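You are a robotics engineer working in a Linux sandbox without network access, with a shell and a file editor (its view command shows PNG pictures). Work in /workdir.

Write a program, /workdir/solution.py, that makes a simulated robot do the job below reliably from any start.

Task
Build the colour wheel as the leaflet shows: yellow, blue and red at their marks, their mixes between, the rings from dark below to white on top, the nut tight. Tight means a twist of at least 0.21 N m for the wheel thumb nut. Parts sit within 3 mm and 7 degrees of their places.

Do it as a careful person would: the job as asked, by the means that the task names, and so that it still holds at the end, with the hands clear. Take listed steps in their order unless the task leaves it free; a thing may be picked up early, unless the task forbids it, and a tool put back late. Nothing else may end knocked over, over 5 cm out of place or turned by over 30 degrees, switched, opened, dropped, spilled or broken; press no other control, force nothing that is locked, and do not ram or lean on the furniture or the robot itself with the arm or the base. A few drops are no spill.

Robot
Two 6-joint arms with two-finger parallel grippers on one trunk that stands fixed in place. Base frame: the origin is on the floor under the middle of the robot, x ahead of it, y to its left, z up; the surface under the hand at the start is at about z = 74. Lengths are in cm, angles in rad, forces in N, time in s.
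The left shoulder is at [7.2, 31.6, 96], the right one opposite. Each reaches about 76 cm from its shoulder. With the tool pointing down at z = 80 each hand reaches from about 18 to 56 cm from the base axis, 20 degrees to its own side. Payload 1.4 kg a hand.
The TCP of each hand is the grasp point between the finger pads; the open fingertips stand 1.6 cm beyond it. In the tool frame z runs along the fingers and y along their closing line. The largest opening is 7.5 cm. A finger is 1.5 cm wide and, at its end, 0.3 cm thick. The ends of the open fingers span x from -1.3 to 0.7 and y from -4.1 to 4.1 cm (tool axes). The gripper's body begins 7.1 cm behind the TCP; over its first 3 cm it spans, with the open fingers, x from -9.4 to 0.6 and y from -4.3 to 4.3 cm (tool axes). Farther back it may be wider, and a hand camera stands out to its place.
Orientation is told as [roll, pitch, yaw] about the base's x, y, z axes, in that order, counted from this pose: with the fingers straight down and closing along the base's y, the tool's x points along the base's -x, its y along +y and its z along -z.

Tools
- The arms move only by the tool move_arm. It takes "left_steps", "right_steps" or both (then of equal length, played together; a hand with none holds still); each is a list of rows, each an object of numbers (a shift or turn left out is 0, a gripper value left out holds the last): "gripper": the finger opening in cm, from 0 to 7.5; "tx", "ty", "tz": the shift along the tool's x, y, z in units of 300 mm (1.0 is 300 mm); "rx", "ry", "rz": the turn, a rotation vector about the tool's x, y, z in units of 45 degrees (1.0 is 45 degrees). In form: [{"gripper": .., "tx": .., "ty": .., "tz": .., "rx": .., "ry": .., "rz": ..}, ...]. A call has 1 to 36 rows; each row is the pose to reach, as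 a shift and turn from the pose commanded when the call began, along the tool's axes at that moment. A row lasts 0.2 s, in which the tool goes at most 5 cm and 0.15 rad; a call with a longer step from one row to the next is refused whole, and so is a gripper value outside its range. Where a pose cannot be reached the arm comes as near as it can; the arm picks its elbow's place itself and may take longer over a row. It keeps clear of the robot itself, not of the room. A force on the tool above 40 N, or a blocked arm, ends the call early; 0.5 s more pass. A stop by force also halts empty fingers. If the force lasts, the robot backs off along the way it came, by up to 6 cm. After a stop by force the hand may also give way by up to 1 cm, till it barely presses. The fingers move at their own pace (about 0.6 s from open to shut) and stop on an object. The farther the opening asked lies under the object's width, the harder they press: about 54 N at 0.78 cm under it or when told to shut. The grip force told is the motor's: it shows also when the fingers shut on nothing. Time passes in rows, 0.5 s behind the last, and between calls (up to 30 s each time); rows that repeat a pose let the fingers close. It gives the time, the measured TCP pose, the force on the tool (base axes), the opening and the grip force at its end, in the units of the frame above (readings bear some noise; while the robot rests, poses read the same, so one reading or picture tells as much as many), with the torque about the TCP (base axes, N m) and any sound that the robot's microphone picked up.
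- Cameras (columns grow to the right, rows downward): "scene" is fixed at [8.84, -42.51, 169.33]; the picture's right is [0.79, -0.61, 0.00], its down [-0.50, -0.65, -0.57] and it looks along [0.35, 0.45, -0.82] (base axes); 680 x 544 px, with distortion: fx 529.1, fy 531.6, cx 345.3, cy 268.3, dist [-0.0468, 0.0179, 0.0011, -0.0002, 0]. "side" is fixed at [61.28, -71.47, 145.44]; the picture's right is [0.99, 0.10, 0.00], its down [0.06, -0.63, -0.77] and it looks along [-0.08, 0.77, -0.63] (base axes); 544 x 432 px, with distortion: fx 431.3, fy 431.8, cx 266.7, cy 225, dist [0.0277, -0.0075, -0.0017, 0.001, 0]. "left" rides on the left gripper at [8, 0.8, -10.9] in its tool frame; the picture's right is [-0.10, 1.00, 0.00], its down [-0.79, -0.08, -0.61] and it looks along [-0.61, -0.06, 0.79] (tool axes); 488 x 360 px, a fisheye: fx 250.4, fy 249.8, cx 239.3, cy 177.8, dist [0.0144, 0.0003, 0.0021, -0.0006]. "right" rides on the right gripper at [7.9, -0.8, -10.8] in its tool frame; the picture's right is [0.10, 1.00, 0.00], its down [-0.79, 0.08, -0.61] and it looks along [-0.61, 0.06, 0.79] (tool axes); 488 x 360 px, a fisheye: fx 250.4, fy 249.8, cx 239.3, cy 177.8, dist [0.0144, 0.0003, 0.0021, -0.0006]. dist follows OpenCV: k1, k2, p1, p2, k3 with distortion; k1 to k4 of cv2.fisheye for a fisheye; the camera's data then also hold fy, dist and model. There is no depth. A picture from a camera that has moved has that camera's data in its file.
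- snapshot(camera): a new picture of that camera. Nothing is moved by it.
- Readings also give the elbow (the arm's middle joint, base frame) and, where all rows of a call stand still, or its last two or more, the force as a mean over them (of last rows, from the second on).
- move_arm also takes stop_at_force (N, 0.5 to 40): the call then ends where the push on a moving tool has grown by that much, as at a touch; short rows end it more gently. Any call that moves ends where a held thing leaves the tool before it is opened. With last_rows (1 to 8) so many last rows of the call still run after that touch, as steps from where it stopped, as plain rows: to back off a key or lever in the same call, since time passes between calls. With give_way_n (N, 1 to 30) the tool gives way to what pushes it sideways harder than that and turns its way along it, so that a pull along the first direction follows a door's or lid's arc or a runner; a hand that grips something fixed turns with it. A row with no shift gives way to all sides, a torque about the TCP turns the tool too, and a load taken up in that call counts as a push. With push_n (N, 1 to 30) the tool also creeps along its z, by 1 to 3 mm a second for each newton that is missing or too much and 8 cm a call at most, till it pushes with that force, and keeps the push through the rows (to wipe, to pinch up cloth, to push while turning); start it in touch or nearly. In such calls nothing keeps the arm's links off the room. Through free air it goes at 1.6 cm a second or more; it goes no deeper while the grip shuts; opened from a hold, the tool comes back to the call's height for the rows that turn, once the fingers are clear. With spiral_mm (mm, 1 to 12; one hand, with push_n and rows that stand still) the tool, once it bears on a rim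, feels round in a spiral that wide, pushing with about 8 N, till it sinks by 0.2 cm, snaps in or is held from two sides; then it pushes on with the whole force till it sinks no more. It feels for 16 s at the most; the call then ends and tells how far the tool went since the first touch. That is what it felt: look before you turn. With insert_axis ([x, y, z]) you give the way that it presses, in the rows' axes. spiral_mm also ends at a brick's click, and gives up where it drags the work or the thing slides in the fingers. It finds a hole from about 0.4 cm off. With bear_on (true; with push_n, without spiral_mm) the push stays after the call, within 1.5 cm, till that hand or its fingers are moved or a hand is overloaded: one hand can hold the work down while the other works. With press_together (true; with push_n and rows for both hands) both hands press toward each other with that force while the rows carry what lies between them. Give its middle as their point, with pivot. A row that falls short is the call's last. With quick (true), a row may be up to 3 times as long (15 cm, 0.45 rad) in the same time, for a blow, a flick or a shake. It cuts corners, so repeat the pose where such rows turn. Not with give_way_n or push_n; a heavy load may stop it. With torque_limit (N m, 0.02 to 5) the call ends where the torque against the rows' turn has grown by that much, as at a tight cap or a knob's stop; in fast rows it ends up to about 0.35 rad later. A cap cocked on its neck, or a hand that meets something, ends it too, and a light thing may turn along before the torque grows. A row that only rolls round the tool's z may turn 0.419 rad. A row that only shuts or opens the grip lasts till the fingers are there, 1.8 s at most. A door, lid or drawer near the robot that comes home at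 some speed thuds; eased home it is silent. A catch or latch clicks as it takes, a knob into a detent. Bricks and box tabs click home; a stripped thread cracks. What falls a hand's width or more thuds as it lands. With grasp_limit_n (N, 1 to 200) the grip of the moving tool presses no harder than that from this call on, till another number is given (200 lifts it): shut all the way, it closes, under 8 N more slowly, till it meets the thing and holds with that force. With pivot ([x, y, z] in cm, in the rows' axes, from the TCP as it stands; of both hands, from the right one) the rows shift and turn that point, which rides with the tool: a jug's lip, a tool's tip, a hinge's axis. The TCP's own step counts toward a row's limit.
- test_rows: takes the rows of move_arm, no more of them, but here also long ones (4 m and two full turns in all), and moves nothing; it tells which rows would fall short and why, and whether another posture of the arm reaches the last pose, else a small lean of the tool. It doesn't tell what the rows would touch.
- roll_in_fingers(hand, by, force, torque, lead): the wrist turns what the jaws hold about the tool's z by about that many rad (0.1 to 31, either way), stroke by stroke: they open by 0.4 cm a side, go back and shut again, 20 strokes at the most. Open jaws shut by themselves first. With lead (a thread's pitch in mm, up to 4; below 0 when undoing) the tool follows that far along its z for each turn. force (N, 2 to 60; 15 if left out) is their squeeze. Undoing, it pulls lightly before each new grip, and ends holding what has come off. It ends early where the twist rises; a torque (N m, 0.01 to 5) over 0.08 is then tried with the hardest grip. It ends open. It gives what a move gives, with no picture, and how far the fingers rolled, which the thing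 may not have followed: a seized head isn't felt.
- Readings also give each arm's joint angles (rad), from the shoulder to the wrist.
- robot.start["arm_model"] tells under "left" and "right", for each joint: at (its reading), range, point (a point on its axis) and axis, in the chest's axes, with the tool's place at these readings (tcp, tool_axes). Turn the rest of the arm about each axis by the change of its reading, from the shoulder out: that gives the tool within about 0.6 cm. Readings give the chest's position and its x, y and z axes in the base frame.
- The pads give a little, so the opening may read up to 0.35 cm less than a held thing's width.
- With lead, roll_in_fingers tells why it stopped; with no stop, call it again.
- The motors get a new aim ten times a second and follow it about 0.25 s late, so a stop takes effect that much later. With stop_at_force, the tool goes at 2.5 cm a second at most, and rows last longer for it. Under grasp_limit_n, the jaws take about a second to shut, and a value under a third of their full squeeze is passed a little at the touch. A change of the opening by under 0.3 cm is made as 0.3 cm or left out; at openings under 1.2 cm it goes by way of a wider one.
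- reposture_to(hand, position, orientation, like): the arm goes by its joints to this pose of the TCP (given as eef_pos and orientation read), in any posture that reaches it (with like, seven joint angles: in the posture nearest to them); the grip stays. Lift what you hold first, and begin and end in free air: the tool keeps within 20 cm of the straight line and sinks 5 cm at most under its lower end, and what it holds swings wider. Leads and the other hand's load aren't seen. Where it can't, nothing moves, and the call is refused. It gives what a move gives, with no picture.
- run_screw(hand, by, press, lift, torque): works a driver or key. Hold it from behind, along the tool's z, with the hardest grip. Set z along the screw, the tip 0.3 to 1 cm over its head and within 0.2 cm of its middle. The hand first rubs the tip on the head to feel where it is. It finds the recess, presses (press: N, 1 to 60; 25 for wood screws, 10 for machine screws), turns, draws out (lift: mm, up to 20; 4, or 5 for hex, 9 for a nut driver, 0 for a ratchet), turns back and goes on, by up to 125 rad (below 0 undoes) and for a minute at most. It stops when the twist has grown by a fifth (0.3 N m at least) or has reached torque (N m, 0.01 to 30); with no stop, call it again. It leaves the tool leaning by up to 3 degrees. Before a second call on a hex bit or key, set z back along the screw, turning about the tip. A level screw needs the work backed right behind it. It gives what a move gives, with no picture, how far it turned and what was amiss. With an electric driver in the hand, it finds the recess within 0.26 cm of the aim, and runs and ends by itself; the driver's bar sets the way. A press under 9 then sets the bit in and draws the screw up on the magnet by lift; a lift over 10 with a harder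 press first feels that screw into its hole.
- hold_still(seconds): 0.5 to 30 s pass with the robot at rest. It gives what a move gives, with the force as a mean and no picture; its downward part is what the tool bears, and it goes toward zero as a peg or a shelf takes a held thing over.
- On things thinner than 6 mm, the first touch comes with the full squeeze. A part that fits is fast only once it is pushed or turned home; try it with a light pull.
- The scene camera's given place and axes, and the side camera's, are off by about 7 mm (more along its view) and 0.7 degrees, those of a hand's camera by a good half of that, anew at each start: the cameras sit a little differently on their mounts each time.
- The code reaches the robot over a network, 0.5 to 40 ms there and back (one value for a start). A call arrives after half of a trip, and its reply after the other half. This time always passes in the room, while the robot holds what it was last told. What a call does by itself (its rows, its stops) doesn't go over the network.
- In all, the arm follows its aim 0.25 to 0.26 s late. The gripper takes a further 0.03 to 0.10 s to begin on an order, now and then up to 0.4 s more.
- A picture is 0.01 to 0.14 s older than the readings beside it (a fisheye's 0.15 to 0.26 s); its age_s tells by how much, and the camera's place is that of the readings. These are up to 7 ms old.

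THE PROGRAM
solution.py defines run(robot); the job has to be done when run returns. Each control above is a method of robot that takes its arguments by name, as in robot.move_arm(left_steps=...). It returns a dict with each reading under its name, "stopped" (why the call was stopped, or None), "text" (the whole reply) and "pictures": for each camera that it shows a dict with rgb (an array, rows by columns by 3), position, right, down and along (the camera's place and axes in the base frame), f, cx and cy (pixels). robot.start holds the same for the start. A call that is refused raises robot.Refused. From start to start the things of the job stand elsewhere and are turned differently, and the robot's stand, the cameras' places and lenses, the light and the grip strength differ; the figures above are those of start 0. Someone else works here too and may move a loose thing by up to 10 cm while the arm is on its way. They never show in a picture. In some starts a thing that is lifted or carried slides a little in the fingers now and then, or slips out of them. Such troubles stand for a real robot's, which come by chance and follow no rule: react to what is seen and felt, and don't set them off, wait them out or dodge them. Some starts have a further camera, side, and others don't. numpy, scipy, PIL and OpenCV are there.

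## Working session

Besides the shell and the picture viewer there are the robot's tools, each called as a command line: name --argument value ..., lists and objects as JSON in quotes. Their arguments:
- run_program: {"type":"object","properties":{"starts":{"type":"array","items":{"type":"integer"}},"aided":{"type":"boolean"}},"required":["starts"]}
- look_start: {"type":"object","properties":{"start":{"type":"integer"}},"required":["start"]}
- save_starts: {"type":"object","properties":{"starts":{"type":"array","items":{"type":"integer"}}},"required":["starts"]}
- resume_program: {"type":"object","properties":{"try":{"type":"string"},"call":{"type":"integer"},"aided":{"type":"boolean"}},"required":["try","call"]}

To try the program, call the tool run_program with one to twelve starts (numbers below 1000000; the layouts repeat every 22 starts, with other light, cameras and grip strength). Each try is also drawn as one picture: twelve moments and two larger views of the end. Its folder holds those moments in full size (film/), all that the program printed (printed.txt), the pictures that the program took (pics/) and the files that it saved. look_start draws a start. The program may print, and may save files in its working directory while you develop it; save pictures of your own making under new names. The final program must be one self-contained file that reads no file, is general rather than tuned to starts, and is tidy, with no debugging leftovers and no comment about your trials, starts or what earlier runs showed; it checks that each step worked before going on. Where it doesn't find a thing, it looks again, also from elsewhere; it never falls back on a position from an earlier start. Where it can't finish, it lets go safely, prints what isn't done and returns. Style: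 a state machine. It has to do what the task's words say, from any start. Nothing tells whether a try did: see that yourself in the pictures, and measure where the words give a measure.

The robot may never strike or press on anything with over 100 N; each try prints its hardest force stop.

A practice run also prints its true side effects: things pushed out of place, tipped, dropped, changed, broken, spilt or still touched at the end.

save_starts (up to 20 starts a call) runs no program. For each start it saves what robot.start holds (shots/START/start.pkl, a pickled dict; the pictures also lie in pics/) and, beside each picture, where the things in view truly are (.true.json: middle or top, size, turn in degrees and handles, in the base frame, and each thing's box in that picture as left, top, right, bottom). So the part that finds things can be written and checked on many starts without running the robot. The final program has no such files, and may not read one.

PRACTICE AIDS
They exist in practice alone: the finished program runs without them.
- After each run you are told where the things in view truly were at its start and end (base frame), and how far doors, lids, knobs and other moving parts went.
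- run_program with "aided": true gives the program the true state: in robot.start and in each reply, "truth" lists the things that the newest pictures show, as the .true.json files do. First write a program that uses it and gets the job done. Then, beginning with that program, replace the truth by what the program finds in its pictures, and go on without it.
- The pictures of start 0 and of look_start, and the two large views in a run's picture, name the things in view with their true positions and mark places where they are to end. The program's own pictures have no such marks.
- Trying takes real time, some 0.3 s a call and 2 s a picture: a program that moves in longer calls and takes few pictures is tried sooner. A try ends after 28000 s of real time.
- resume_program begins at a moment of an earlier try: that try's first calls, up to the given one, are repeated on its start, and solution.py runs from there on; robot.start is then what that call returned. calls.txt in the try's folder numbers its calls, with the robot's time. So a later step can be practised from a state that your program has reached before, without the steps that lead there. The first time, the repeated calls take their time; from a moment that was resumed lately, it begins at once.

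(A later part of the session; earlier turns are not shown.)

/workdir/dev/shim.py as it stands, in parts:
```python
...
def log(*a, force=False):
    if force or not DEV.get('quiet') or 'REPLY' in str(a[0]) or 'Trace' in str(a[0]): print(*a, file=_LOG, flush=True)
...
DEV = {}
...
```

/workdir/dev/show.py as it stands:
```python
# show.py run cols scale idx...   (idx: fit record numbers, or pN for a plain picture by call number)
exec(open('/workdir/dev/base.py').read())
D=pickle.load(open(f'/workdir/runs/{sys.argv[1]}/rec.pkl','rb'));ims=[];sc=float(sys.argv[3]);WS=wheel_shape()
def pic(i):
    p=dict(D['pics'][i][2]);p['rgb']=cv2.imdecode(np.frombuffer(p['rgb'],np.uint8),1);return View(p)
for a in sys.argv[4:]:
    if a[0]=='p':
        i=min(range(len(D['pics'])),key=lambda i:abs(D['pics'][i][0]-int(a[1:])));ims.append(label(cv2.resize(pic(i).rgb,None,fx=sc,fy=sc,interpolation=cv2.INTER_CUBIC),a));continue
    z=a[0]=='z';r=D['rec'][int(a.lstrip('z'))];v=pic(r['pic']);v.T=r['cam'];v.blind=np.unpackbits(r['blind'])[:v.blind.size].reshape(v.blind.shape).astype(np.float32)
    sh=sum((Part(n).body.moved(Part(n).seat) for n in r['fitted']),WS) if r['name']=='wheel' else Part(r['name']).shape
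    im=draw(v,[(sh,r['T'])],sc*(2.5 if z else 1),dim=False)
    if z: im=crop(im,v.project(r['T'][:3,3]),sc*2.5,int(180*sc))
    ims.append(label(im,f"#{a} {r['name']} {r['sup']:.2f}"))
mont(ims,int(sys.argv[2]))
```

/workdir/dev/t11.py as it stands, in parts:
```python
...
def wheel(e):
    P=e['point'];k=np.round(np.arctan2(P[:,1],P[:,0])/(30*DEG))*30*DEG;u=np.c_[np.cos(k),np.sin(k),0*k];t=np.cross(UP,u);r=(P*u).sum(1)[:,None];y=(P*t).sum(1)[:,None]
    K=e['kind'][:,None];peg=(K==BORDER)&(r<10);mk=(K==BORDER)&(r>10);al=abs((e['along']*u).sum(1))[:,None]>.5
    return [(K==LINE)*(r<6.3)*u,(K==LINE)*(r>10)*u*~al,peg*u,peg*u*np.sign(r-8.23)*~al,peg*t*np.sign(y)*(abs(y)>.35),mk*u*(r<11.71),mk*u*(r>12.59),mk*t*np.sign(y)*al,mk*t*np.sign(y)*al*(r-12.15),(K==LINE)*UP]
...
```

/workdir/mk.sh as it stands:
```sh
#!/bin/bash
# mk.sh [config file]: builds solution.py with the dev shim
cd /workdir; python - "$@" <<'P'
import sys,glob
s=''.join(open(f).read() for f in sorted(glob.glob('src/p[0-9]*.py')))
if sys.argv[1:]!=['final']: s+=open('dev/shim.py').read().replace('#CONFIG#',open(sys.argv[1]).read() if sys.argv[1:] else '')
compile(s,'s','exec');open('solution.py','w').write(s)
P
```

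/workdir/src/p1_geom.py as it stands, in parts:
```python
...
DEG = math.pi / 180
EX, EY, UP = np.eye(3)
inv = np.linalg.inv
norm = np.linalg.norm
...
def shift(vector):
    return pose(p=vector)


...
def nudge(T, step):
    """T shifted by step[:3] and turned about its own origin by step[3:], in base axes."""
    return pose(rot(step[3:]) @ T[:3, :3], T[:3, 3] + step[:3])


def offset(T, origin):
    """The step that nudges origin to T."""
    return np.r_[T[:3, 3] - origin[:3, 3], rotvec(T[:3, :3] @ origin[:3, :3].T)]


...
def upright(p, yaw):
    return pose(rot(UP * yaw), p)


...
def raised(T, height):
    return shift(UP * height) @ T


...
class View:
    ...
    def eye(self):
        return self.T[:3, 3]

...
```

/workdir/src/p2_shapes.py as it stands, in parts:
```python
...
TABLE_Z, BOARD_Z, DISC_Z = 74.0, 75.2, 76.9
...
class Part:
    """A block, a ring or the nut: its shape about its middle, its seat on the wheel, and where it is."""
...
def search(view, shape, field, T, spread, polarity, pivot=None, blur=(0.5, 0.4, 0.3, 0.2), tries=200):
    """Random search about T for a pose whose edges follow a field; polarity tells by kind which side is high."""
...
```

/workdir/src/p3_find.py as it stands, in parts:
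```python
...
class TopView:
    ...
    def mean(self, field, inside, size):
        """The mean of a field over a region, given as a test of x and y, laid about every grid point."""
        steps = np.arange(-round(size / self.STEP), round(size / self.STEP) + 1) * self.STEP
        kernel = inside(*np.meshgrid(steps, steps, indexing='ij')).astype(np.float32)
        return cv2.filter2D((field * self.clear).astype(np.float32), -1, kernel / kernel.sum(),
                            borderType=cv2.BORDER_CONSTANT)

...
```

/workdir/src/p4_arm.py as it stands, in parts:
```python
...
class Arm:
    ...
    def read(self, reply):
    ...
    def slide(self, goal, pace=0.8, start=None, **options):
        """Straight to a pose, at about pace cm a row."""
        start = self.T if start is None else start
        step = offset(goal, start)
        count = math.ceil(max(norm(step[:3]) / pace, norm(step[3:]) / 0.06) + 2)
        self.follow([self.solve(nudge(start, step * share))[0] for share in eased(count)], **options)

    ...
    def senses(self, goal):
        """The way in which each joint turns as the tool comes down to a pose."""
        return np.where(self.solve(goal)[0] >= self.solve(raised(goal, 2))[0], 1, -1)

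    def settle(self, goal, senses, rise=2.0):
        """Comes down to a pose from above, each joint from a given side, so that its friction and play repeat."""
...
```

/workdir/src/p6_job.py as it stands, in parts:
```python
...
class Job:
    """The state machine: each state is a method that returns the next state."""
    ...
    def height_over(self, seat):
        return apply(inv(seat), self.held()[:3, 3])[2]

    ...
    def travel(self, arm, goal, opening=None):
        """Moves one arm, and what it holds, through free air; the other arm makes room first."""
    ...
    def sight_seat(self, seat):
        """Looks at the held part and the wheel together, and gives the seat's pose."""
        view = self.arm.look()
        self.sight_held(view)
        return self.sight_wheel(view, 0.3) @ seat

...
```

```bash
cd /workdir; n=$(grep -n 'S inspect teal' runs/022_start27/log.txt | head -1 | cut -d: -f1); m=$(grep -n 'S inspect lime' runs/022_start27/log.txt | head -1 | cut -d: -f1); sed -n "$n,${m}p" runs/022_start27/log.txt | grep -v 'S choose\|S decide\|S carry' | cut -c1-150 | head -120
```

```text
S inspect teal c264 t690 a1 
  c265 r n26 at [ 46.8  -13.87  88.19] miss [-0.05 -0.02 -0.3  -0.23  0.49 -0.34] op7.50 tw-0.01
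   #102 nut 0.95/50 [ -0.32  -0.11   0.02  -0.15  -0.19 -11.43] tilt0
   #103 teal 0.94/75 [-0.31 -0.27 -0.1   0.07 -0.03  0.21] tilt0
S pick teal c266 t697 a1 right cost3.6 lean10 finalTrue op5.7 directFalse at[ 47.71 -13.62  76.1 ] tilt0
  c267 r n13 at [ 47.7  -13.57  81.18] miss [0.04 0.17 0.03 0.19 0.07 0.28] op5.70 tw-0.04
   #104 teal 0.99/66 [ 0.02  0.21 -0.05  0.44 -0.19  0.3 ] 
  c269 r n11 at [ 47.83 -13.55  77.41] miss [ 0.15 -0.01  0.11  0.11 -0.39 -0.12] op5.70 tw-0.01
  c270 grip (0, 200) op3.81 51.7
  c271 r n6 at [ 47.61 -13.74  79.83] miss [-0.23 -0.17 -0.58 -0.41  0.87 -0.07] op3.81 tw0.01
   #105 teal 0.87/47 [ 0.03  0.04 -0.    0.17 -0.12 -0.15] 
S set_down teal c272 t710 a1 
  c273 r n18 at [28.06 -8.22 79.01] miss [ 0.01 -0.15 -0.24 -0.2   0.06 -0.33] op3.81 tw0.02
   #106 teal 0.65/36 [ 0.02 -0.02 -0.05 -0.21 -1.16  0.26] 
   #107 teal 0.66/36 [ 0.02 -0.02 -0.06 -0.99 -1.57  0.53] 
  c275 r n9 at [27.68 -8.49 76.26] miss [-0.33 -0.49  0.36 -0.61  1.01 -0.23] F [-0.  -0.  -1.5] op3.81 tw0.05
  c276 r n1 at [27.66 -8.42 76.31] miss [-0.02  0.07  0.05  0.15  0.    0.2 ] op3.81 tw0.04
  c277 grip (5.3100000000000005,) op5.31 0.1
  c278 r n7 at [27.62 -8.59 79.87] miss [-0.14 -0.07 -0.   -0.33  0.04 -0.09] op5.31 tw0.01
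S inspect teal c278 t726 a2 
  c279 r n12 at [26.91 -9.26 87.39] miss [ 0.15  0.11  0.19  0.15 -0.4  -0.24] op7.50 tw-0.01
   #108 teal 0.65/46 [ 0.16 -0.05  0.03 -0.09  0.06 -0.03] tilt0
   #109 teal 0.65/47 [ 0.16 -0.05  0.03 -0.08  0.03 -0.1 ] tilt0
   #110 teal 0.65/48 [ 0.15 -0.06  0.05 -0.27  0.31 -0.04] 
S pick teal c280 t730 a2 left cost0.7 lean15 finalTrue op5.7 directTrue at[27.79 -8.48 74.9 ] tilt0
  c281 r n23 at [ 22.62 -51.19 100.13] miss [-0.38 -0.19  0.13 -0.96  0.62  1.42] op7.50 tw0.01
  c283 l n34 at [27.82 -8.5  80.21] miss [ 0.03 -0.23  0.22 -0.33 -0.18 -0.13] op5.70 tw-0.03
   #111 teal 0.78/51 [-0.   -0.04  0.14 -0.54 -1.12  0.01] 
  c285 l n11 at [27.81 -8.44 76.38] miss [ 0.03 -0.12  0.05 -0.44 -0.03  0.14] op5.70 tw-0.02
  c286 grip (0, 200) op3.81 51.5
  c287 l n6 at [27.8  -8.31 79.07] miss [-0.02  0.16 -0.31  0.61  0.18  0.04] op3.81 tw-0.02
   #112 teal 0.75/42 [-0.04  0.    0.01  0.22 -2.04 -0.51] 
S fit_block teal c288 t755 a2 
  c289 l n21 at [43.28 -2.8  83.96] miss [-0.04 -0.01  0.11 -0.05  0.06  0.52] op3.81 tw-0.03
  c290 l n11 at [43.36 -2.96 81.6 ] miss [ 0.04 -0.17  0.26 -0.32 -0.3  -0.09] op3.81 tw-0.01
   #113 teal 0.86/47 [-0.03 -0.05  0.08 -0.08 -0.82  0.15] 
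   #114 wheel 0.66/264 [-0.22  0.    0.23  0.08  0.22 -0.3 ] 
   MISS [ 0.16  0.38  2.15  1.42 -0.16  0.08]
  c292 l n11 at [43.09 -2.62 80.97] miss [ 0.08 -0.06  0.93 -0.3  -0.17 -0.08] op3.81 tw-0.02
   OVER [-0.12  0.    1.52 -0.13 -0.    0.01]
  c293 l n6 at [43.02 -2.64 80.89] miss [ 0.   -0.08  0.85 -0.17 -0.2  -0.17] F [-0.  -0.  -2.5] op3.81 tw-0.07
   OVER [-0.08 -0.06  1.44 -0.13  0.12 -0.08]
  c294 l n7 at [43.04 -2.77 80.88] miss [ 0.23  0.67  0.83  0.46 -0.32 -0.24] F [-0.  -0.  -2.5] op3.81 tw-0.09
   OVER [ 0.02 -0.01  1.43 -0.15  0.77 -0.15]
  c295 l n7 at [43.17 -2.64 80.96] miss [ 0.03 -0.66  0.92 -1.32 -0.57  0.03] F [-0.  -0.  -2.5] op3.81 tw0.04
   OVER [-0.09  0.11  1.51  0.48 -0.91  0.11]
  c296 l n7 at [43.28 -2.71 80.9 ] miss [-0.32 -0.02  0.86 -0.57  0.29 -0.24] F [-0.  -0.  -2.5] op3.81 tw0.01
   OVER [-0.06  0.2   1.45 -0.53 -0.37 -0.16]
  c297 l n7 at [43.1  -2.62 80.92] miss [ 0.67 -0.18  0.87 -0.67 -1.43  0.08] F [-0.  -0.  -2.5] op3.81 tw-0.03
   OVER [-0.12  0.04  1.47  1.18 -0.09  0.17]
  c298 l n5 at [42.89 -2.48 82.22] miss [-0.2   0.14 -0.69  0.41  0.56  0.24] op3.81 tw0.00
  c299 l n11 at [43.06 -2.72 81.61] miss [ 0.04 -0.16  0.22 -0.32 -0.28  0.26] op3.81 tw0.00
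   #115 teal 0.84/44 [-0.04 -0.02  0.05  0.12  0.27  0.02] 
   #116 wheel 0.65/268 [ 0.06 -0.06  0.22  0.07  0.27  0.24] 
   MISS [-0.04 -0.06  2.13 -0.25 -0.1   0.05]
  c301 l n11 at [43.12 -2.74 80.91] miss [ 0.06 -0.12  0.79 -0.16 -0.12  0.29] op3.81 tw-0.01
   OVER [-0.04  0.01  1.43 -0.19  0.12  0.04]
  c302 l n6 at [43.13 -2.72 80.97] miss [ 0.07 -0.1   0.86 -0.14 -0.21  0.25] F [-0.  -0.  -2.5] op3.81 tw-0.02
   OVER [-0.06  0.02  1.49 -0.11  0.16 -0.01]
  c303 l n7 at [43.04 -2.94 80.91] miss [ 0.18  0.56  0.8   0.29 -0.08 -0.02] F [-0.  -0.  -2.5] op3.81 tw-0.10
   OVER [ 0.16 -0.03  1.43 -0.33  0.55 -0.27]
  c304 l n7 at [43.09 -2.75 80.95] miss [-0.1  -0.72  0.84 -1.25 -0.42 -0.48] F [-0.  -0.  -2.5] op3.81 tw0.03
   OVER [ 0.01 -0.01  1.48  0.35 -0.87 -0.74]
  c305 l n7 at [43.18 -2.82 80.83] miss [-0.47 -0.07  0.72 -0.45  0.53 -0.54] F [-0.  -0.  -2.5] op3.81 tw0.05
   OVER [ 0.04  0.06  1.35 -0.76 -0.3  -0.8 ]
  c306 l n7 at [43.07 -2.75 80.96] miss [ 0.59 -0.26  0.85 -0.84 -1.22  0.12] F [-0.  -0.  -2.5] op3.81 tw-0.04
   OVER [-0.01 -0.01  1.49  1.03 -0.29 -0.14]
  c307 l n5 at [42.81 -2.61 82.33] miss [-0.26  0.14 -0.64  0.74  0.63  0.17] op3.81 tw-0.01
  c308 l n11 at [43.05 -2.83 81.74] miss [-0.01 -0.21  0.28 -0.38 -0.37  0.17] op3.81 tw-0.05
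   #117 teal 0.81/46 [-0.01 -0.    0.02  0.12  0.13  0.07] 
   #118 wheel 0.66/272 [-0.    0.06  0.23 -0.02  0.09 -0.15] 
   MISS [ 0.12  0.02  2.24 -0.21 -0.07 -0.03]
  c310 l n11 at [43.06 -2.66 80.96] miss [-0.   -0.16  0.88 -0.24 -0.06  0.13] op3.81 tw0.01
   OVER [-0.05 -0.01  1.45 -0.33  0.06 -0.03]
  c311 l n6 at [43.   -2.62 80.91] miss [-0.06 -0.13  0.83 -0.15  0.02  0.04] F [-0.  -0.  -2.5] op3.81 tw0.01
   OVER [-0.07 -0.08  1.4  -0.43  0.13 -0.12]
  c312 l n7 at [43.01 -2.78 80.85] miss [ 0.15  0.59  0.77  0.39  0.32 -0.11] F [-0.  -0.  -2.5] op3.81 tw-0.10
   OVER [ 0.07 -0.05  1.34 -0.84  0.6  -0.28]
  c313 l n7 at [43.07 -2.64 80.95] miss [-0.13 -0.73  0.88 -0.84 -0.6  -0.16] F [-0.  -0.  -2.5] op3.81 tw0.03
   OVER [-0.06  0.01  1.45  0.33 -0.4  -0.32]
  c314 l n7 at [43.08 -2.71 80.8 ] miss [-0.56 -0.08  0.73 -0.    0.36 -0.32] F [-0.  -0.  -2.5] op3.81 tw0.04
   OVER [-0.01  0.01  1.3  -0.79  0.2  -0.49]
  c315 l n7 at [42.99 -2.65 80.95] miss [ 0.52 -0.28  0.87 -0.85 -1.09 -0.43] F [-0.  -0.  -2.5] op3.81 tw-0.01
   OVER [-0.04 -0.05  1.45  0.81 -0.3  -0.59]
  c316 l n5 at [42.87 -2.52 82.42] miss [-0.12  0.12 -0.53  0.41  0.33  0.27] op3.81 tw-0.02
  c317 l n11 at [43.08 -2.66 81.63] miss [ 0.02 -0.16  0.21 -0.36 -0.28 -0.15] op3.81 tw-0.02
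   #119 teal 0.82/45 [-0.02 -0.01  0.03  0.08  0.09  0.02] 
   #120 wheel 0.64/261 [ 0.02  0.    0.14  0.02  0.08 -0.13] 
   MISS [-0.04  0.04  2.2  -0.18 -0.12 -0.22]
  c319 l n11 at [42.98 -2.65 80.92] miss [-0.03 -0.12  0.85 -0.17  0.   -0.03] op3.81 tw-0.05
   OVER [-0.03 -0.06  1.49 -0.32  0.11  0.12]
  c320 l n6 at [42.93 -2.61 80.87] miss [-0.08 -0.09  0.8  -0.1   0.09 -0.01] F [-0.  -0.  -2.5] op3.81 tw-0.05
   OVER [-0.06 -0.12  1.44 -0.42  0.16  0.14]
  c321 l n7 at [42.93 -2.69 80.88] miss [ 0.12  0.72  0.8   0.61 -0.02 -0.11] F [-0.  -0.  -2.5] op3.81 tw-0.09
   OVER [-0.   -0.11  1.44 -0.46  0.89  0.04]
  c322 l n7 at [42.99 -2.65 80.97] miss [-0.15 -0.71  0.89 -1.04 -0.26 -0.12] F [-0.  -0.  -2.5] op3.81 tw0.05
   OVER [-0.01 -0.04  1.54  0.13 -0.67  0.03]
  c323 l n7 at [42.98 -2.67 80.85] miss [-0.61 -0.01  0.78 -0.12  0.94 -0.25] F [-0.  -0.  -2.5] op3.81 tw0.06
   OVER [-0.01 -0.08  1.42 -1.25 -0.04 -0.1 ]
  c324 l n6 at [42.97 -2.64 80.99] miss [ 0.54 -0.25  0.91 -0.85 -1.28 -0.12] F [-0.  -0.  -2.5] op3.81 tw-0.03
   OVER [-0.03 -0.04  1.56  1.08 -0.26  0.03]
  c325 l n5 at [42.82 -2.56 82.49] miss [-0.14  0.08 -0.5   0.25  0.39  0.31] op3.81 tw-0.05
  c326 l n11 at [42.93 -2.75 81.67] miss [-0.08 -0.22  0.25 -0.24 -0.16 -0.16] op3.81 tw-0.02
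   #121 teal 0.82/42 [-0.02 -0.01  0.03  0.11  0.1  -0.11] 
   #122 wheel 0.66/265 [-0.01 -0.02  0.18  0.06  0.07  0.01] 
   MISS [ 0.06 -0.06  2.19 -0.24 -0.08  0.07]
  c328 l n11 at [43.05 -2.68 81.03] miss [-0.03 -0.2   0.95 -0.41 -0.09  0.01] op3.81 tw-0.07
   OVER [-0.03  0.05  1.55 -0.04 -0.18  0.17]
  c329 l n6 at [43.02 -2.69 80.98] miss [-0.05 -0.21  0.9  -0.42 -0.09  0.02] F [-0.  -0.  -2.5] op3.81 tw-0.04
   OVER [-0.01  0.03  1.5  -0.04 -0.19  0.18]
  c330 l n7 at [43.   -2.75 80.92] miss [ 0.13  0.61  0.84  0.65 -0.2  -0.21] F [-0.  -0.  -2.5] op3.81 tw-0.09
   OVER [ 0.02  0.01  1.44 -0.16  0.88 -0.05]
  c331 l n7 at [43.08 -2.67 80.99] miss [-0.12 -0.77  0.91 -1.24 -0.44 -0.27] F [-0.  -0.  -2.5] op3.81 tw0.06
   OVER [-0.03  0.1   1.52  0.49 -0.91 -0.11]
  c332 l n7 at [43.1  -2.71 80.81] miss [-0.56 -0.1   0.73 -0.23  0.88 -0.28] F [-0.  -0.  -2.5] op3.81 tw0.05
   OVER [-0.01  0.08  1.33 -1.02 -0.23 -0.12]
  c333 l n7 at [43.07 -2.68 81.02] miss [ 0.58 -0.34  0.93 -1.12 -1.49 -0.1 ] F [-0.  -0.  -2.5] op3.81 tw0.00
   OVER [-0.02  0.11  1.54  1.48 -0.57  0.07]
  c334 l n5 at [42.85 -2.53 82.36] miss [-0.22  0.15 -0.66  0.42  0.57  0.24] op3.81 tw-0.02
  c335 l n11 at [42.88 -2.68 81.5 ] miss [-0.19 -0.2   0.06 -0.29 -0.1  -0.05] op3.81 tw0.00
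```

```bash
cd /workdir; cat > dev/t50.py <<'P'
import sys,re,glob
import numpy as np
def vec(l): return [float(x) for x in re.search(r'\[([^\]]*)\]',l).group(1).split()]
for f in sorted(sum((glob.glob(f'/workdir/runs/{a}/log.txt') for a in sys.argv[1:]),[])):
    L=open(f).read().split('\n');out=[]
    for i,l in enumerate(L):
        if l.startswith('S pick'): pk=l.split()
        if l.startswith(('S fit_block','S fit_ring','S fit_nut')):
            j=next(j for j in range(i+1,len(L)) if L[j].startswith(('S ','END')))
            ov=[vec(x) for x in L[i:j] if 'OVER' in x]; ms=[x for x in L[i:j] if 'MISS' in x]
            ok=L[j].split()[1]=='check'
            if len(ov)>1 or not ok or '-v' in sys.argv: out.append(f"  {l.split()[2]:9s} {pk[6][0]} {pk[8]} ok={ok} looks{len(ms)} overs{len(ov)} first{ov[0][:3] if ov else ''} last{ov[-1][:3] if ov else ''}")
    print(f.split('/')[-2],sum(l.startswith('S fit_') for l in L));print('\n'.join(out))
P
python dev/t50.py '022*' '021*'
```

```text
021_start0 19
  red       l lean10 ok=True looks2 overs3 first[0.11, 0.09, 1.35] last[0.08, -0.07, 0.9]
  orange    l lean10 ok=True looks3 overs5 first[-0.04, 0.17, 1.3] last[0.04, -0.04, 0.86]
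  green     l lean5 ok=True looks2 overs3 first[-0.08, 0.05, 1.43] last[0.03, 0.07, 0.92]
  magenta   l lean10 ok=True looks3 overs5 first[0.09, 0.04, 1.55] last[-0.02, -0.16, 0.85]
  sand      l lean15 ok=True looks1 overs2 first[-0.02, 0.05, -0.43] last[-0.01, 0.06, -1.25]
  white     l lean35 ok=False looks0 overs0 first last
  nut       l lean15 ok=True looks2 overs2 first[0.55, 0.13, -0.12] last[-0.11, -0.16, -0.83]
021_start21 18
  violet    l lean10 ok=True looks1 overs2 first[0.04, 0.11, 1.1] last[0.06, 0.01, 0.14]
  lime      r lean20 ok=True looks5 overs9 first[0.01, 0.0, 1.75] last[-0.03, 0.16, 0.89]
  amber     l lean25 ok=True looks1 overs2 first[0.13, -0.12, 1.2] last[0.12, -0.02, -0.01]
  black     r lean25 ok=True looks2 overs4 first[-0.1, 0.23, -0.01] last[0.13, 0.04, -1.28]
  umber     l lean20 ok=True looks1 overs2 first[0.09, -0.05, -0.27] last[-0.12, 0.0, -1.57]
  sand      l lean15 ok=True looks2 overs3 first[0.01, 0.21, -0.1] last[0.08, -0.04, -0.63]
021_start3 4
  yellow    l lean5 ok=True looks4 overs2 first[-0.13, 0.01, 1.36] last[-0.06, 0.02, 0.6]
  orange    l lean15 ok=True looks2 overs3 first[-0.11, 0.08, 1.35] last[0.07, -0.07, 0.8]
021_start4 21
  blue      l lean10 ok=True looks2 overs3 first[-0.12, -0.07, 1.34] last[0.16, 0.06, 0.8]
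  yellow    l lean15 ok=True looks1 overs2 first[0.04, -0.1, 1.15] last[0.0, -0.1, 0.04]
  teal      r lean20 ok=True looks1 overs2 first[-0.07, 0.01, 1.03] last[-0.1, 0.01, 0.3]
  lime      r lean25 ok=True looks1 overs2 first[0.02, 0.12, 1.0] last[0.09, 0.21, 0.05]
  amber     l lean15 ok=True looks4 overs8 first[0.3, 0.16, 1.73] last[0.07, -0.14, 0.0]
  vermilion l lean15 ok=False looks8 overs16 first[0.04, -0.01, 1.59] last[0.18, -0.21, 1.41]
  vermilion l lean15 ok=False looks8 overs16 first[-0.14, 0.08, 1.55] last[-0.06, -0.02, 1.46]
  vermilion l lean25 ok=False looks8 overs16 first[0.0, -0.01, 1.72] last[-0.1, 0.18, 1.57]
  vermilion l lean0 ok=True looks2 overs3 first[-0.04, -0.01, 1.73] last[-0.05, -0.1, 0.89]
  umber     l lean15 ok=True looks3 overs5 first[-0.11, 0.09, 0.05] last[0.12, 0.09, -0.65]
  ochre     r lean25 ok=True looks1 overs2 first[0.07, 0.03, -0.18] last[-0.06, -0.01, -0.72]
022_start24 3
  blue      l lean20 ok=True looks1 overs2 first[-0.05, 0.12, 1.17] last[-0.0, 0.1, 0.24]
022_start27 21
  blue      l lean10 ok=True looks1 overs2 first[-0.0, -0.01, 1.11] last[-0.04, -0.03, 0.24]
  yellow    r lean35 ok=True looks1 overs2 first[0.18, 0.05, 1.29] last[-0.07, 0.25, 0.05]
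  orange    l lean15 ok=True looks1 overs2 first[0.09, 0.12, 1.29] last[-0.03, -0.03, 0.21]
  teal      l lean15 ok=False looks6 overs36 first[-0.12, 0.0, 1.52] last[-0.07, 0.09, 1.48]
  teal      l lean15 ok=False looks6 overs36 first[0.14, -0.1, 1.49] last[0.05, 0.12, 1.6]
  vermilion l lean15 ok=False looks6 overs30 first[-0.04, 0.02, 1.72] last[0.04, -0.05, 1.45]
  vermilion l lean15 ok=True looks2 overs12 first[-0.07, 0.13, 1.64] last[0.02, -0.11, 0.51]
  magenta   r lean20 ok=True looks3 overs17 first[-0.21, 0.13, 1.69] last[-0.0, -0.08, 0.29]
  sand      l lean15 ok=True looks1 overs3 first[-0.17, 0.02, -0.12] last[0.39, 0.09, -1.57]
022_start28 3
  red       r lean20 ok=True looks1 overs2 first[0.04, -0.03, 1.08] last[-0.01, 0.05, 0.03]
022_start3 18
  red       r lean20 ok=True looks1 overs2 first[0.17, -0.02, 1.24] last[0.15, 0.05, 0.16]
  yellow    l lean20 ok=True looks1 overs2 first[-0.02, -0.14, 1.25] last[0.06, 0.06, 0.08]
  orange    l lean15 ok=True looks1 overs2 first[0.09, -0.15, 0.98] last[0.06, -0.06, 0.83]
  violet    l lean0 ok=True looks1 overs2 first[0.1, 0.06, 1.03] last[0.12, -0.06, 0.85]
  indigo    r lean5 ok=True looks2 overs7 first[-0.2, 0.03, 1.81] last[0.09, 0.1, 0.87]
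  teal      r lean20 ok=True looks1 overs2 first[0.1, -0.01, 1.74] last[0.18, 0.14, 0.33]
  lime      r lean35 ok=True looks2 overs8 first[0.57, -0.19, 1.84] last[0.05, 0.18, 0.59]
  amber     l lean15 ok=True looks1 overs2 first[0.05, -0.08, 0.99] last[0.04, -0.01, 0.4]
  magenta   l lean15 ok=True looks2 overs7 first[0.23, -0.01, 1.37] last[-0.05, 0.02, 0.95]
  black     r lean40 ok=True looks1 overs2 first[0.09, -0.18, -0.47] last[-0.02, -0.07, -1.38]
  umber     l lean15 ok=True looks1 overs3 first[-0.18, -0.0, -0.1] last[-0.03, 0.03, -1.14]
022_start34 19
  green     l lean5 ok=True looks1 overs2 first[0.06, -0.08, 1.17] last[0.1, -0.03, 0.47]
  teal      l lean15 ok=True looks2 overs7 first[-0.45, 0.06, 1.76] last[0.09, 0.0, 0.83]
  lime      r lean40 ok=True looks1 overs3 first[0.07, 0.13, 0.98] last[0.21, 0.15, 0.33]
  amber     l lean15 ok=True looks3 overs14 first[-0.04, 0.18, 1.65] last[0.03, -0.21, 0.58]
  vermilion l lean0 ok=True looks1 overs3 first[-0.07, 0.0, 1.23] last[0.06, -0.06, 0.79]
  magenta   l lean10 ok=False looks6 overs36 first[0.03, -0.11, 1.61] last[0.14, -0.09, 1.56]
  black     r lean40 ok=True looks1 overs2 first[0.13, -0.03, -0.07] last[-0.12, -0.11, -0.71]
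  umber     l lean15 ok=True looks1 overs3 first[-0.12, 0.03, -0.07] last[0.29, 0.14, -1.29]
022_start35 6
  blue      l lean10 ok=True looks1 overs3 first[-0.07, 0.03, 1.38] last[0.14, 0.01, 0.53]
  orange    l lean15 ok=True looks1 overs2 first[0.04, -0.1, 1.0] last[0.06, -0.01, 0.41]
  violet    l lean10 ok=True looks1 overs4 first[0.13, -0.19, 1.39] last[0.09, -0.01, 0.81]
022_start36 3
  red       r lean5 ok=True looks1 overs3 first[-0.12, 0.02, 1.3] last[0.12, -0.05, 0.32]
  yellow    l lean35 ok=True looks1 overs2 first[0.03, -0.12, 1.05] last[0.17, 0.02, 0.17]
022_start43 19
  yellow    l lean25 ok=True looks1 overs3 first[-0.19, 0.22, 1.41] last[0.09, 0.15, 0.01]
  amber     l lean15 ok=True looks3 overs17 first[0.2, 0.29, 1.66] last[0.1, -0.15, 0.35]
  white     l lean25 ok=True looks1 overs2 first[0.16, 0.0, -0.31] last[0.02, -0.01, -0.86]
  green     r lean40 ok=True looks1 overs2 first[0.12, 0.11, 1.07] last[-0.01, 0.14, 0.54]
```

```bash
cd /workdir; cat > dev/c60.py <<'P'
def _truth(job, names):
    T={}
    for cam in ('scene', job.arm.hand):
        r=job.robot.snapshot(camera=cam)
        tr=r.get('truth'); 
        if isinstance(tr,dict): tr=tr.get('things',tr)
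        for t in tr or []: T[t['name'].split()[0]]=t
    for n in names:
        if n in T: log('   TRUE',n,T[n]['centre'],T[n]['yaw'],T[n]['tilt'],T[n]['foot_top_z'])
    if 'wheel' in T and names[0] in T:
        w=T['wheel'];W=upright([*w['centre'][:2],DISC_Z],(w['yaw']+90)*DEG)
        for n in names:
            if n in T and n!='wheel':
                P=upright(T[n]['centre'],(T[n]['yaw']+90)*DEG);log('     rel seat',n,offset(inv(W@Part(n).seat)@P,np.eye(4))/_U)
def exp(job):
    arm=job.arm;seat=job.part.seat;hover,entry=2.2,0.85
    log('hold',offset(inv(job.hold),inv(job.plan.grasp.T))/_U, 'grasp',job.plan.grasp.T[:3,3])
    aimed=job.wheel@raised(seat,hover)@job.hold
    job.travel(arm,raised(aimed,2.5));senses=arm.senses(aimed)
    names=['teal','green','blue','wheel']
    def line():
        nonlocal aimed
        for _ in range(2):
            arm.settle(aimed,senses);seen=job.sight_seat(seat)
            miss=offset(seen@shift(UP*hover)@job.hold,arm.T);aimed=nudge(aimed,miss)
            if norm(miss[:3])<.3: break
        return seen
    seen=line();_truth(job,names)
    low=raised(aimed,entry-hover);arm.settle(low,senses);job.height_over(seen);_truth(job,names)
    for dx,dy in ((.3,0),(-.3,0),(0,.25),(0,-.25)):
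        arm.slide(raised(arm.T,2));seen=line()
        low=shift(seen[:3,:3]@[dx,dy,0])@raised(aimed,entry-hover);arm.settle(low,senses);log('HOP',dx,dy);job.height_over(seen);_truth(job,names)
    arm.slide(raised(arm.T,2));seen=line();low=raised(aimed,entry-hover);arm.settle(low,senses);job.height_over(seen)
    for f in (5,10):
        arm.slide(low,force=-f*UP);log('PUSH',f);job.height_over(seen);_truth(job,names)
    return None
Job.exp=exp
DEV.update(resume=('022_start27',288),state='exp')
P
./mk.sh dev/c60.py; sed -n 286,292p runs/022_start27/calls.txt | cut -c1-150
```

```text
286 751.9 s move_arm
287 754.7 s move_arm
288 754.7 s snapshot
289 760.7 s move_arm
290 765.0 s move_arm
291 765.1 s snapshot
292 769.1 s move_arm
```

resume_program --try "022_start27" --call 288 --aided true

```text
start 27: the program ran to its end; ended at 834 s after 44 calls; force stops 0; side effects: hue teal is still touched; picture: runs/023_start27/film.png
truly, at the start (base frame, cm): wheel base middle [54.0, 6.0, 80.8], turned -90.0 degrees; yellow colour block middle [53.5, 34.6, 76.1], turned -130.0 degrees; lime colour block middle [43.6, -38.0, 75.8], turned -127.0 degrees; green colour block middle [39.6, 27.5, 76.1], turned -105.0 degrees; teal colour block middle [47.9, -12.1, 76.1], turned 71.0 degrees; blue colour block middle [52.6, 45.4, 76.1], turned -5.0 degrees; indigo colour block middle [35.2, -30.8, 74.9], turned -139.0 degrees; violet colour block middle [72.2, 40.8, 75.9], turned -155.0 degrees; magenta colour block middle [69.4, -18.4, 76.1], turned 74.0 degrees; red colour block middle [34.3, -19.9, 74.9], turned -114.0 degrees; vermilion colour block middle [70.7, 23.2, 76.1], turned 101.0 degrees; orange colour block middle [68.1, -28.2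, 76.1], turned -152.0 degrees; amber colour block middle [43.1, 50.0, 75.7], turned -100.0 degrees; black tone ring middle [62.0, -14.0, 76.0], turned -90.0 degrees; umber tone ring middle [53.0, 26.0, 76.0], turned -90.0 degrees; ochre tone ring middle [52.3, -34.4, 76.0], turned 171.0 degrees
truly, at the end (base frame, cm): wheel base middle [44.9, 6.3, 80.8], turned -72.0 degrees; yellow colour block middle [53.5, 4.5, 77.9], turned -102.0 degrees; lime colour block middle [43.3, -38.2, 75.8], turned -126.0 degrees; green colour block middle [47.5, -1.8, 77.9], turned -162.0 degrees; teal colour block middle [42.9, -1.5, 79.6], turned 168.0 degrees; blue colour block middle [38.9, -0.3, 77.9], turned 138.0 degrees; indigo colour block middle [37.1, 3.8, 77.9], turned 108.0 degrees; violet colour block middle [36.5, 8.1, 77.9], turned 78.0 degrees; magenta colour block middle [69.1, -18.4, 76.1], turned 74.0 degrees; red colour block middle [42.2, 14.8, 77.9], turned 18.0 degrees; vermilion colour block middle [70.4, 23.2, 76.1], turned 101.0 degrees; orange colour block middle [50.6, 12.6, 77.9], turned -42.0 degrees; amber colour block middle [42.9, 50.2, 75.6], turned -105.0 degrees; black tone ring middle [61.7, -14.0, 76.0], turned -90.0 degrees; umber tone ring middle [52.6, 25.9, 76.0], turned -90.0 degrees; ochre tone ring middle [52.0, -34.5, 76.0], turned 171.0 degrees
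Not done: these parts are not fitted: teal, lime, amber, vermilion, magenta, black, umber, ochre, sand, white, nut
Not done: the wheel is not back in its place.
```

```bash
cd /workdir; cut -c1-150 runs/023_start27/log.txt | grep -v 'TRUE wheel\|TRUE green\|TRUE blue'
```

```text
hold [ 0.1   0.    0.02  0.22 -1.6  -0.51] grasp [-0.   -0.21  1.29]
  c289 l n21 at [43.21 -2.75 83.93] miss [-0.1   0.05  0.09 -0.14 -0.03  0.22] op3.81 tw-0.03
  c290 l n11 at [43.35 -2.94 81.54] miss [ 0.03 -0.14  0.2  -0.12 -0.13  0.06] op3.81 tw-0.05
   #0 teal 0.87/46 [-0.03 -0.05  0.09 -0.02 -0.91  0.18] 
   #1 wheel 0.68/271 [-0.23 -0.01  0.24  0.04  0.22 -0.3 ] 
   MISS [ 0.12  0.37  2.08  1.28 -0.03  0.19]
  c292 l n12 at [43.   -2.71 81.57] miss [-0.02 -0.11  0.1  -0.31 -0.14  0.06] op3.81 tw-0.03
   #2 teal 0.85/44 [-0.03 -0.01  0.02  0.08  0.63  0.12] 
   #3 wheel 0.65/268 [-0.01 -0.03  0.26  0.11  0.34  0.11] 
   MISS [-0.03 -0.04  2.08 -0.43 -0.26 -0.25]
   TRUE teal [42.9, -1.5, 80.2] 168.0 2 [79.2, 81.2]
     rel seat teal [ -1.38  -4.31   2.4    0.     0.   -30.  ]
     rel seat green [ -1.18  -4.28   0.1    0.     0.   -30.  ]
     rel seat blue [ -1.27  -4.52   0.1    0.     0.   -30.  ]
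  c296 l n11 at [43.19 -2.68 80.97] miss [ 0.15 -0.03  0.73 -0.02 -0.16  0.08] op3.81 tw-0.03
   OVER [-0.12  0.15  1.48 -0.04  0.28  0.03]
   TRUE teal [43.0, -1.5, 79.6] 168.0 2 [78.6, 80.6]
     rel seat teal [ -1.35  -4.22   1.8    0.     0.   -30.  ]
     rel seat green [ -1.18  -4.28   0.1    0.     0.   -30.  ]
     rel seat blue [ -1.18  -4.5    0.2    0.     0.   -30.  ]
  c299 l n5 at [43.02 -2.58 82.43] miss [-0.16  0.1  -0.54  0.44  0.59  0.22] op3.81 tw-0.04
  c300 l n11 at [43.07 -2.71 81.81] miss [ 0.03 -0.06  0.22 -0.23 -0.45  0.19] op3.81 tw0.01
   #4 teal 0.84/45 [-0.01 -0.    0.04  0.12 -0.66 -0.12] 
   #5 wheel 0.63/269 [ 0.06 -0.01  0.31  0.04  0.28  0.14] 
   MISS [-0.06 -0.01  2.22  0.87  0.04  0.08]
  c302 l n11 at [42.97 -3.11 80.93] miss [-0.03 -0.11  0.71 -0.07 -0.01  0.03] op3.81 tw-0.02
HOP 0.3 0
   OVER [ 0.35 -0.06  1.34 -0.46  0.06 -0.16]
   TRUE teal [42.8, -1.9, 79.6] 168.0 3 [78.5, 80.6]
     rel seat teal [ -1.03  -4.53   1.8    0.     0.   -30.  ]
     rel seat green [ -1.18  -4.28   0.1    0.     0.   -30.  ]
     rel seat blue [ -1.18  -4.5    0.1    0.     0.   -30.  ]
  c305 l n5 at [42.77 -2.91 82.23] miss [-0.2   0.2  -0.7   0.86  0.82  0.18] op3.81 tw-0.02
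  c306 l n11 at [43.17 -2.81 81.68] miss [ 0.11 -0.1   0.11 -0.2  -0.25  0.16] op3.81 tw-0.04
   #6 teal 0.84/44 [ 0.   -0.   -0.01  0.08  0.08  0.07] 
   #7 wheel 0.65/278 [-0.01  0.03  0.27  0.09  0.32 -0.07] 
   MISS [ 0.04  0.1   2.15 -0.24 -0.12 -0.05]
  c308 l n11 at [43.08 -2.41 80.98] miss [ 0.05 -0.06  0.71 -0.26 -0.2   0.12] op3.81 tw-0.04
HOP -0.3 0
   OVER [-0.32 -0.07  1.45 -0.04 -0.07 -0.04]
   TRUE teal [42.9, -1.2, 79.6] 168.0 3 [78.5, 80.7]
     rel seat teal [ -1.67  -4.22   1.8    0.     0.   -30.  ]
     rel seat green [ -1.18  -4.28   0.1    0.     0.   -30.  ]
     rel seat blue [ -1.18  -4.5    0.1    0.     0.   -30.  ]
  c311 l n5 at [42.9  -2.22 82.33] miss [-0.18  0.19 -0.65  0.55  0.43  0.04] op3.81 tw0.00
  c312 l n11 at [43.07 -2.76 81.67] miss [ 0.1  -0.11  0.05 -0.35 -0.17 -0.34] op3.81 tw-0.03
   #8 teal 0.81/46 [-0.02 -0.01  0.02  0.13  0.66 -0.11] 
   #9 wheel 0.64/258 [ 0.09 -0.03  0.28 -0.02  0.29 -0.02] 
   MISS [ 0.02 -0.07  2.1  -0.75 -0.21 -0.39]
  c314 l n11 at [43.34 -2.82 80.49] miss [ 0.08 -0.13  0.12 -0.12 -0.27  0.17] op3.81 tw-0.04
HOP 0 0.25
   OVER [0.01 0.24 0.92 0.04 0.23 0.51]
   TRUE teal [43.3, -1.6, 79.1] 168.0 3 [78.1, 80.2]
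     rel seat teal [ -1.16  -3.96   1.3    0.     0.   -30.  ]
     rel seat green [ -1.18  -4.28   0.1    0.     0.   -30.  ]
     rel seat blue [ -1.18  -4.5    0.1    0.     0.   -30.  ]
  c317 l n5 at [43.23 -2.61 81.9 ] miss [-0.11  0.21 -0.59  0.53  0.62  0.13] op3.81 tw-0.01
  c318 l n11 at [42.99 -2.93 81.79] miss [-0.03 -0.28  0.08 -0.34 -0.1  -0.02] op3.81 tw-0.03
   #10 teal 0.81/44 [ 0.02  0.   -0.01 -0.    0.1   0.07] 
   #11 wheel 0.69/297 [-0.1  -0.02  0.23 -0.05  0.17 -0.15] 
   MISS [ 0.15  0.01  2.28 -0.3   0.01  0.4 ]
  c320 l n11 at [42.75 -2.52 80.95] miss [-0.04 -0.09  0.67 -0.43 -0.12  0.11] op3.81 tw-0.03
HOP 0 -0.25
   OVER [-0.19 -0.3   1.44  0.05 -0.08  0.13]
   TRUE teal [42.6, -1.4, 79.6] 168.0 2 [78.6, 80.7]
     rel seat teal [ -1.57  -4.57   1.8    0.     0.   -30.  ]
     rel seat green [ -1.18  -4.28   0.1    0.     0.   -30.  ]
     rel seat blue [ -1.18  -4.5    0.1    0.     0.   -30.  ]
  c323 l n5 at [42.59 -2.4  82.44] miss [-0.16  0.13 -0.51  0.45  0.51  0.01] op3.81 tw-0.03
  c324 l n11 at [43.06 -2.61 81.75] miss [ 0.02 -0.12  0.12 -0.3  -0.2   0.07] op3.81 tw-0.07
   #12 teal 0.81/45 [-0.01 -0.    0.    0.02 -0.06 -0.02] 
   #13 wheel 0.64/264 [ 0.05  0.05  0.27 -0.01  0.25  0.2 ] 
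   MISS [-0.11 -0.04  2.2   0.23  0.01 -0.1 ]
  c326 l n11 at [43.06 -2.62 80.95] miss [-0.   -0.01  0.66 -0.11 -0.09  0.29] op3.81 tw-0.06
   OVER [-0.11 -0.05  1.39 -0.15  0.16  0.22]
  c327 l n3 at [42.97 -2.67 80.82] miss [-0.09 -0.06  0.54 -0.06 -0.04  0.1 ] F [-0. -0. -5.] op3.81 tw-0.05
PUSH 5
   OVER [-0.04 -0.13  1.27 -0.21  0.2   0.03]
   TRUE teal [42.9, -1.5, 79.6] 168.0 4 [78.5, 80.7]
     rel seat teal [ -1.38  -4.31   1.8    0.     0.   -30.  ]
     rel seat green [ -1.18  -4.28   0.1    0.     0.   -30.  ]
     rel seat blue [ -1.18  -4.5    0.1    0.     0.   -30.  ]
  c330 l n3 at [42.98 -2.68 80.73] miss [-0.08 -0.07  0.44  0.02 -0.12  0.14] F [ -0.  -0. -10.] op3.81 tw-0.06
PUSH 10
   OVER [-0.03 -0.11  1.18 -0.15  0.29  0.06]
   TRUE teal [42.9, -1.5, 79.6] 168.0 4 [78.5, 80.7]
     rel seat teal [ -1.38  -4.31   1.8    0.     0.   -30.  ]
     rel seat green [ -1.18  -4.28   0.1    0.     0.   -30.  ]
     rel seat blue [ -1.18  -4.5    0.1    0.     0.   -30.  ]
END {'calls': 332, 'pics': 23, 't': 833.6, 'last': 22, 'inner': 0, 'ho': 330}
```

```bash
cd /workdir; python dev/show.py 023_start27 2 2 3 2
```

```text
(no output)
```

View /workdir/v/a.png

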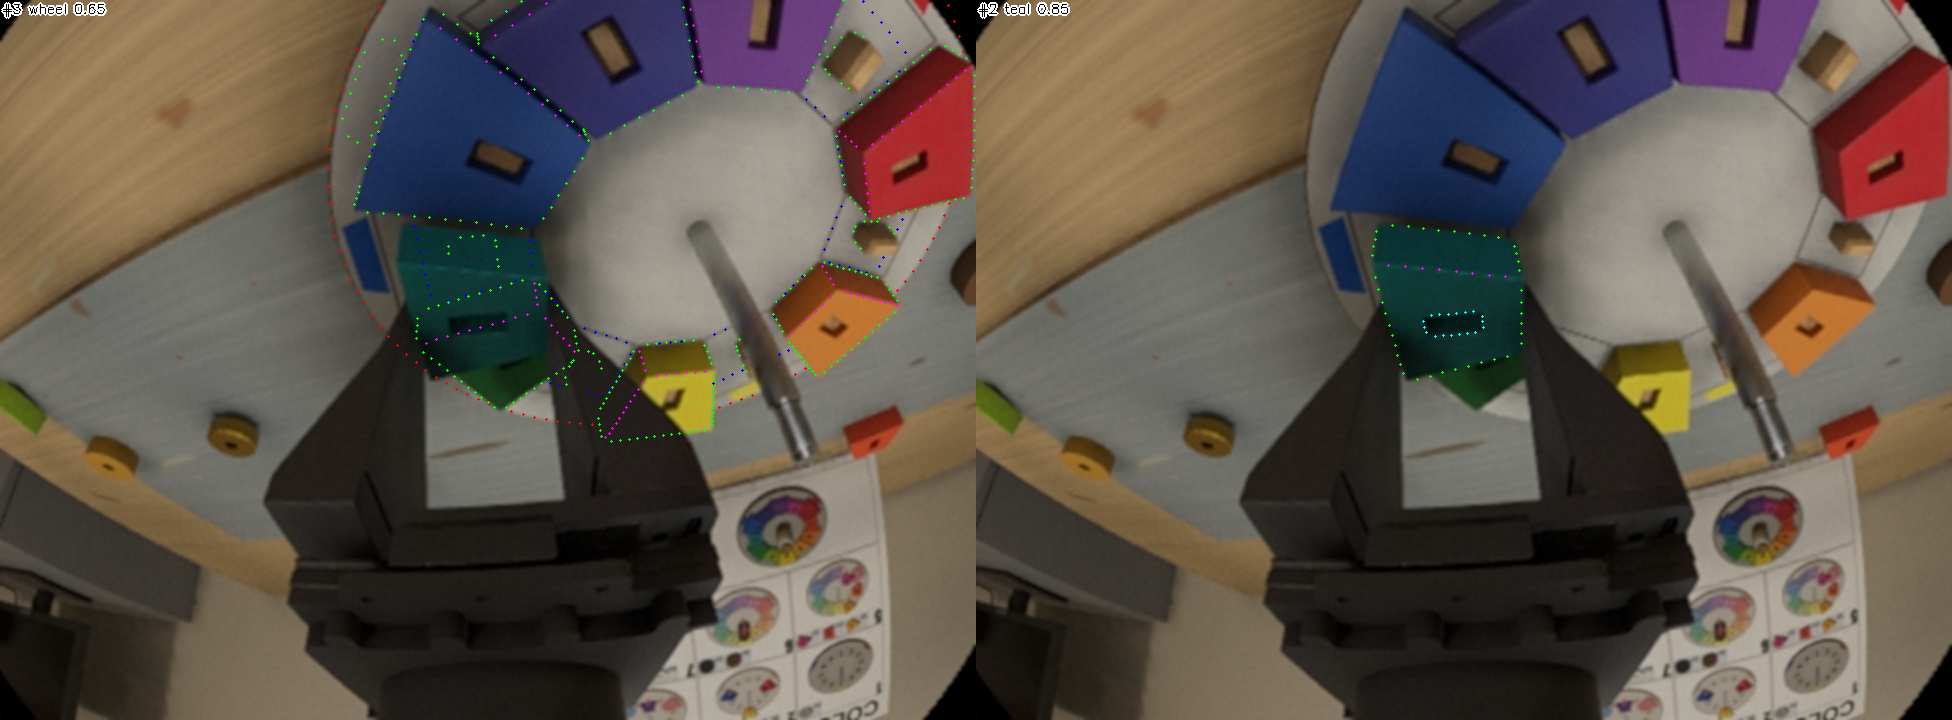

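```bash
cd /workdir; cat > dev/t51.py <<'P'
import sys,re,glob,collections
import numpy as np
def vecs(l): return [[float(x) for x in m.split()] for m in re.findall(r'\[([^\]]*)\]',l)]
rows=[]
for f in sorted(sum((glob.glob(f'/workdir/runs/{a}/log.txt') for a in sys.argv[1:]),[])):
    L=[l for l in open(f).read().split('\n') if 'REPLY' not in l];out=[]
    for i,l in enumerate(L):
        if l.startswith('S pick'): pk=l.split()
        if l.startswith('S fit_block'):
            j=next(j for j in range(i+1,len(L)) if L[j].startswith(('S ','END')))
            if L[j].split()[1]!='check': continue
            g=next(k for k in range(i,j) if 'grip' in L[k])
            z=vecs(L[g-2])[1][2]-0.2
            w=[vecs(x)[0][2] for x in L[i:j] if ' wheel ' in x][-1]
            rows.append((f.split('/')[-2],l.split()[2],pk[6][0],z,w,int(pk[8][4:])))
import itertools
for k in (0,1,2):
    d=collections.defaultdict(list)
    for r in rows: d[r[k]].append(r[3:5])
    for a,v in d.items(): v=np.array(v);print(f'{a:14s} n{len(v):3d} z {v[:,0].mean():+.2f} sd {v[:,0].std():.2f}  wheel dz {v[:,1].mean():+.2f} sd {v[:,1].std():.2f}')
A=np.array([r[3:] for r in rows]);print(np.corrcoef(A.T).round(2))
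P
python dev/t51.py '022*' '021*'
```

```text
021_start0     n 12 z -0.01 sd 0.10  wheel dz +0.05 sd 0.03
021_start21    n 12 z +0.02 sd 0.05  wheel dz +0.12 sd 0.03
021_start3     n  4 z -0.07 sd 0.05  wheel dz +0.14 sd 0.09
021_start4     n 12 z +0.02 sd 0.07  wheel dz +0.09 sd 0.06
022_start24    n  3 z -0.00 sd 0.05  wheel dz +0.08 sd 0.01
022_start27    n 12 z +0.02 sd 0.12  wheel dz +0.13 sd 0.03
022_start28    n  3 z +0.05 sd 0.06  wheel dz +0.08 sd 0.03
022_start3     n 12 z +0.00 sd 0.07  wheel dz +0.06 sd 0.05
022_start34    n 12 z -0.01 sd 0.10  wheel dz +0.07 sd 0.04
022_start35    n  6 z +0.03 sd 0.05  wheel dz +0.14 sd 0.03
022_start36    n  3 z -0.01 sd 0.06  wheel dz +0.12 sd 0.02
022_start43    n 13 z -0.03 sd 0.04  wheel dz +0.13 sd 0.04
red            n 12 z +0.01 sd 0.03  wheel dz +0.09 sd 0.06
blue           n 12 z -0.01 sd 0.06  wheel dz +0.12 sd 0.04
yellow         n 12 z -0.04 sd 0.06  wheel dz +0.13 sd 0.06
orange         n  9 z -0.02 sd 0.05  wheel dz +0.09 sd 0.05
violet         n  8 z -0.01 sd 0.06  wheel dz +0.12 sd 0.04
green          n  9 z +0.02 sd 0.06  wheel dz +0.12 sd 0.03
indigo         n  7 z +0.13 sd 0.15  wheel dz +0.06 sd 0.05
teal           n  7 z +0.02 sd 0.05  wheel dz +0.10 sd 0.07
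lime           n  7 z -0.02 sd 0.03  wheel dz +0.07 sd 0.06
amber          n  7 z -0.04 sd 0.08  wheel dz +0.08 sd 0.04
vermilion      n  7 z +0.05 sd 0.12  wheel dz +0.06 sd 0.04
magenta        n  7 z -0.02 sd 0.05  wheel dz +0.09 sd 0.05
l              n 71 z -0.01 sd 0.07  wheel dz +0.10 sd 0.05
r              n 33 z +0.03 sd 0.10  wheel dz +0.09 sd 0.06
[[ 1.   -0.26 -0.2 ]
 [-0.26  1.    0.08]
 [-0.2   0.08  1.  ]]
```

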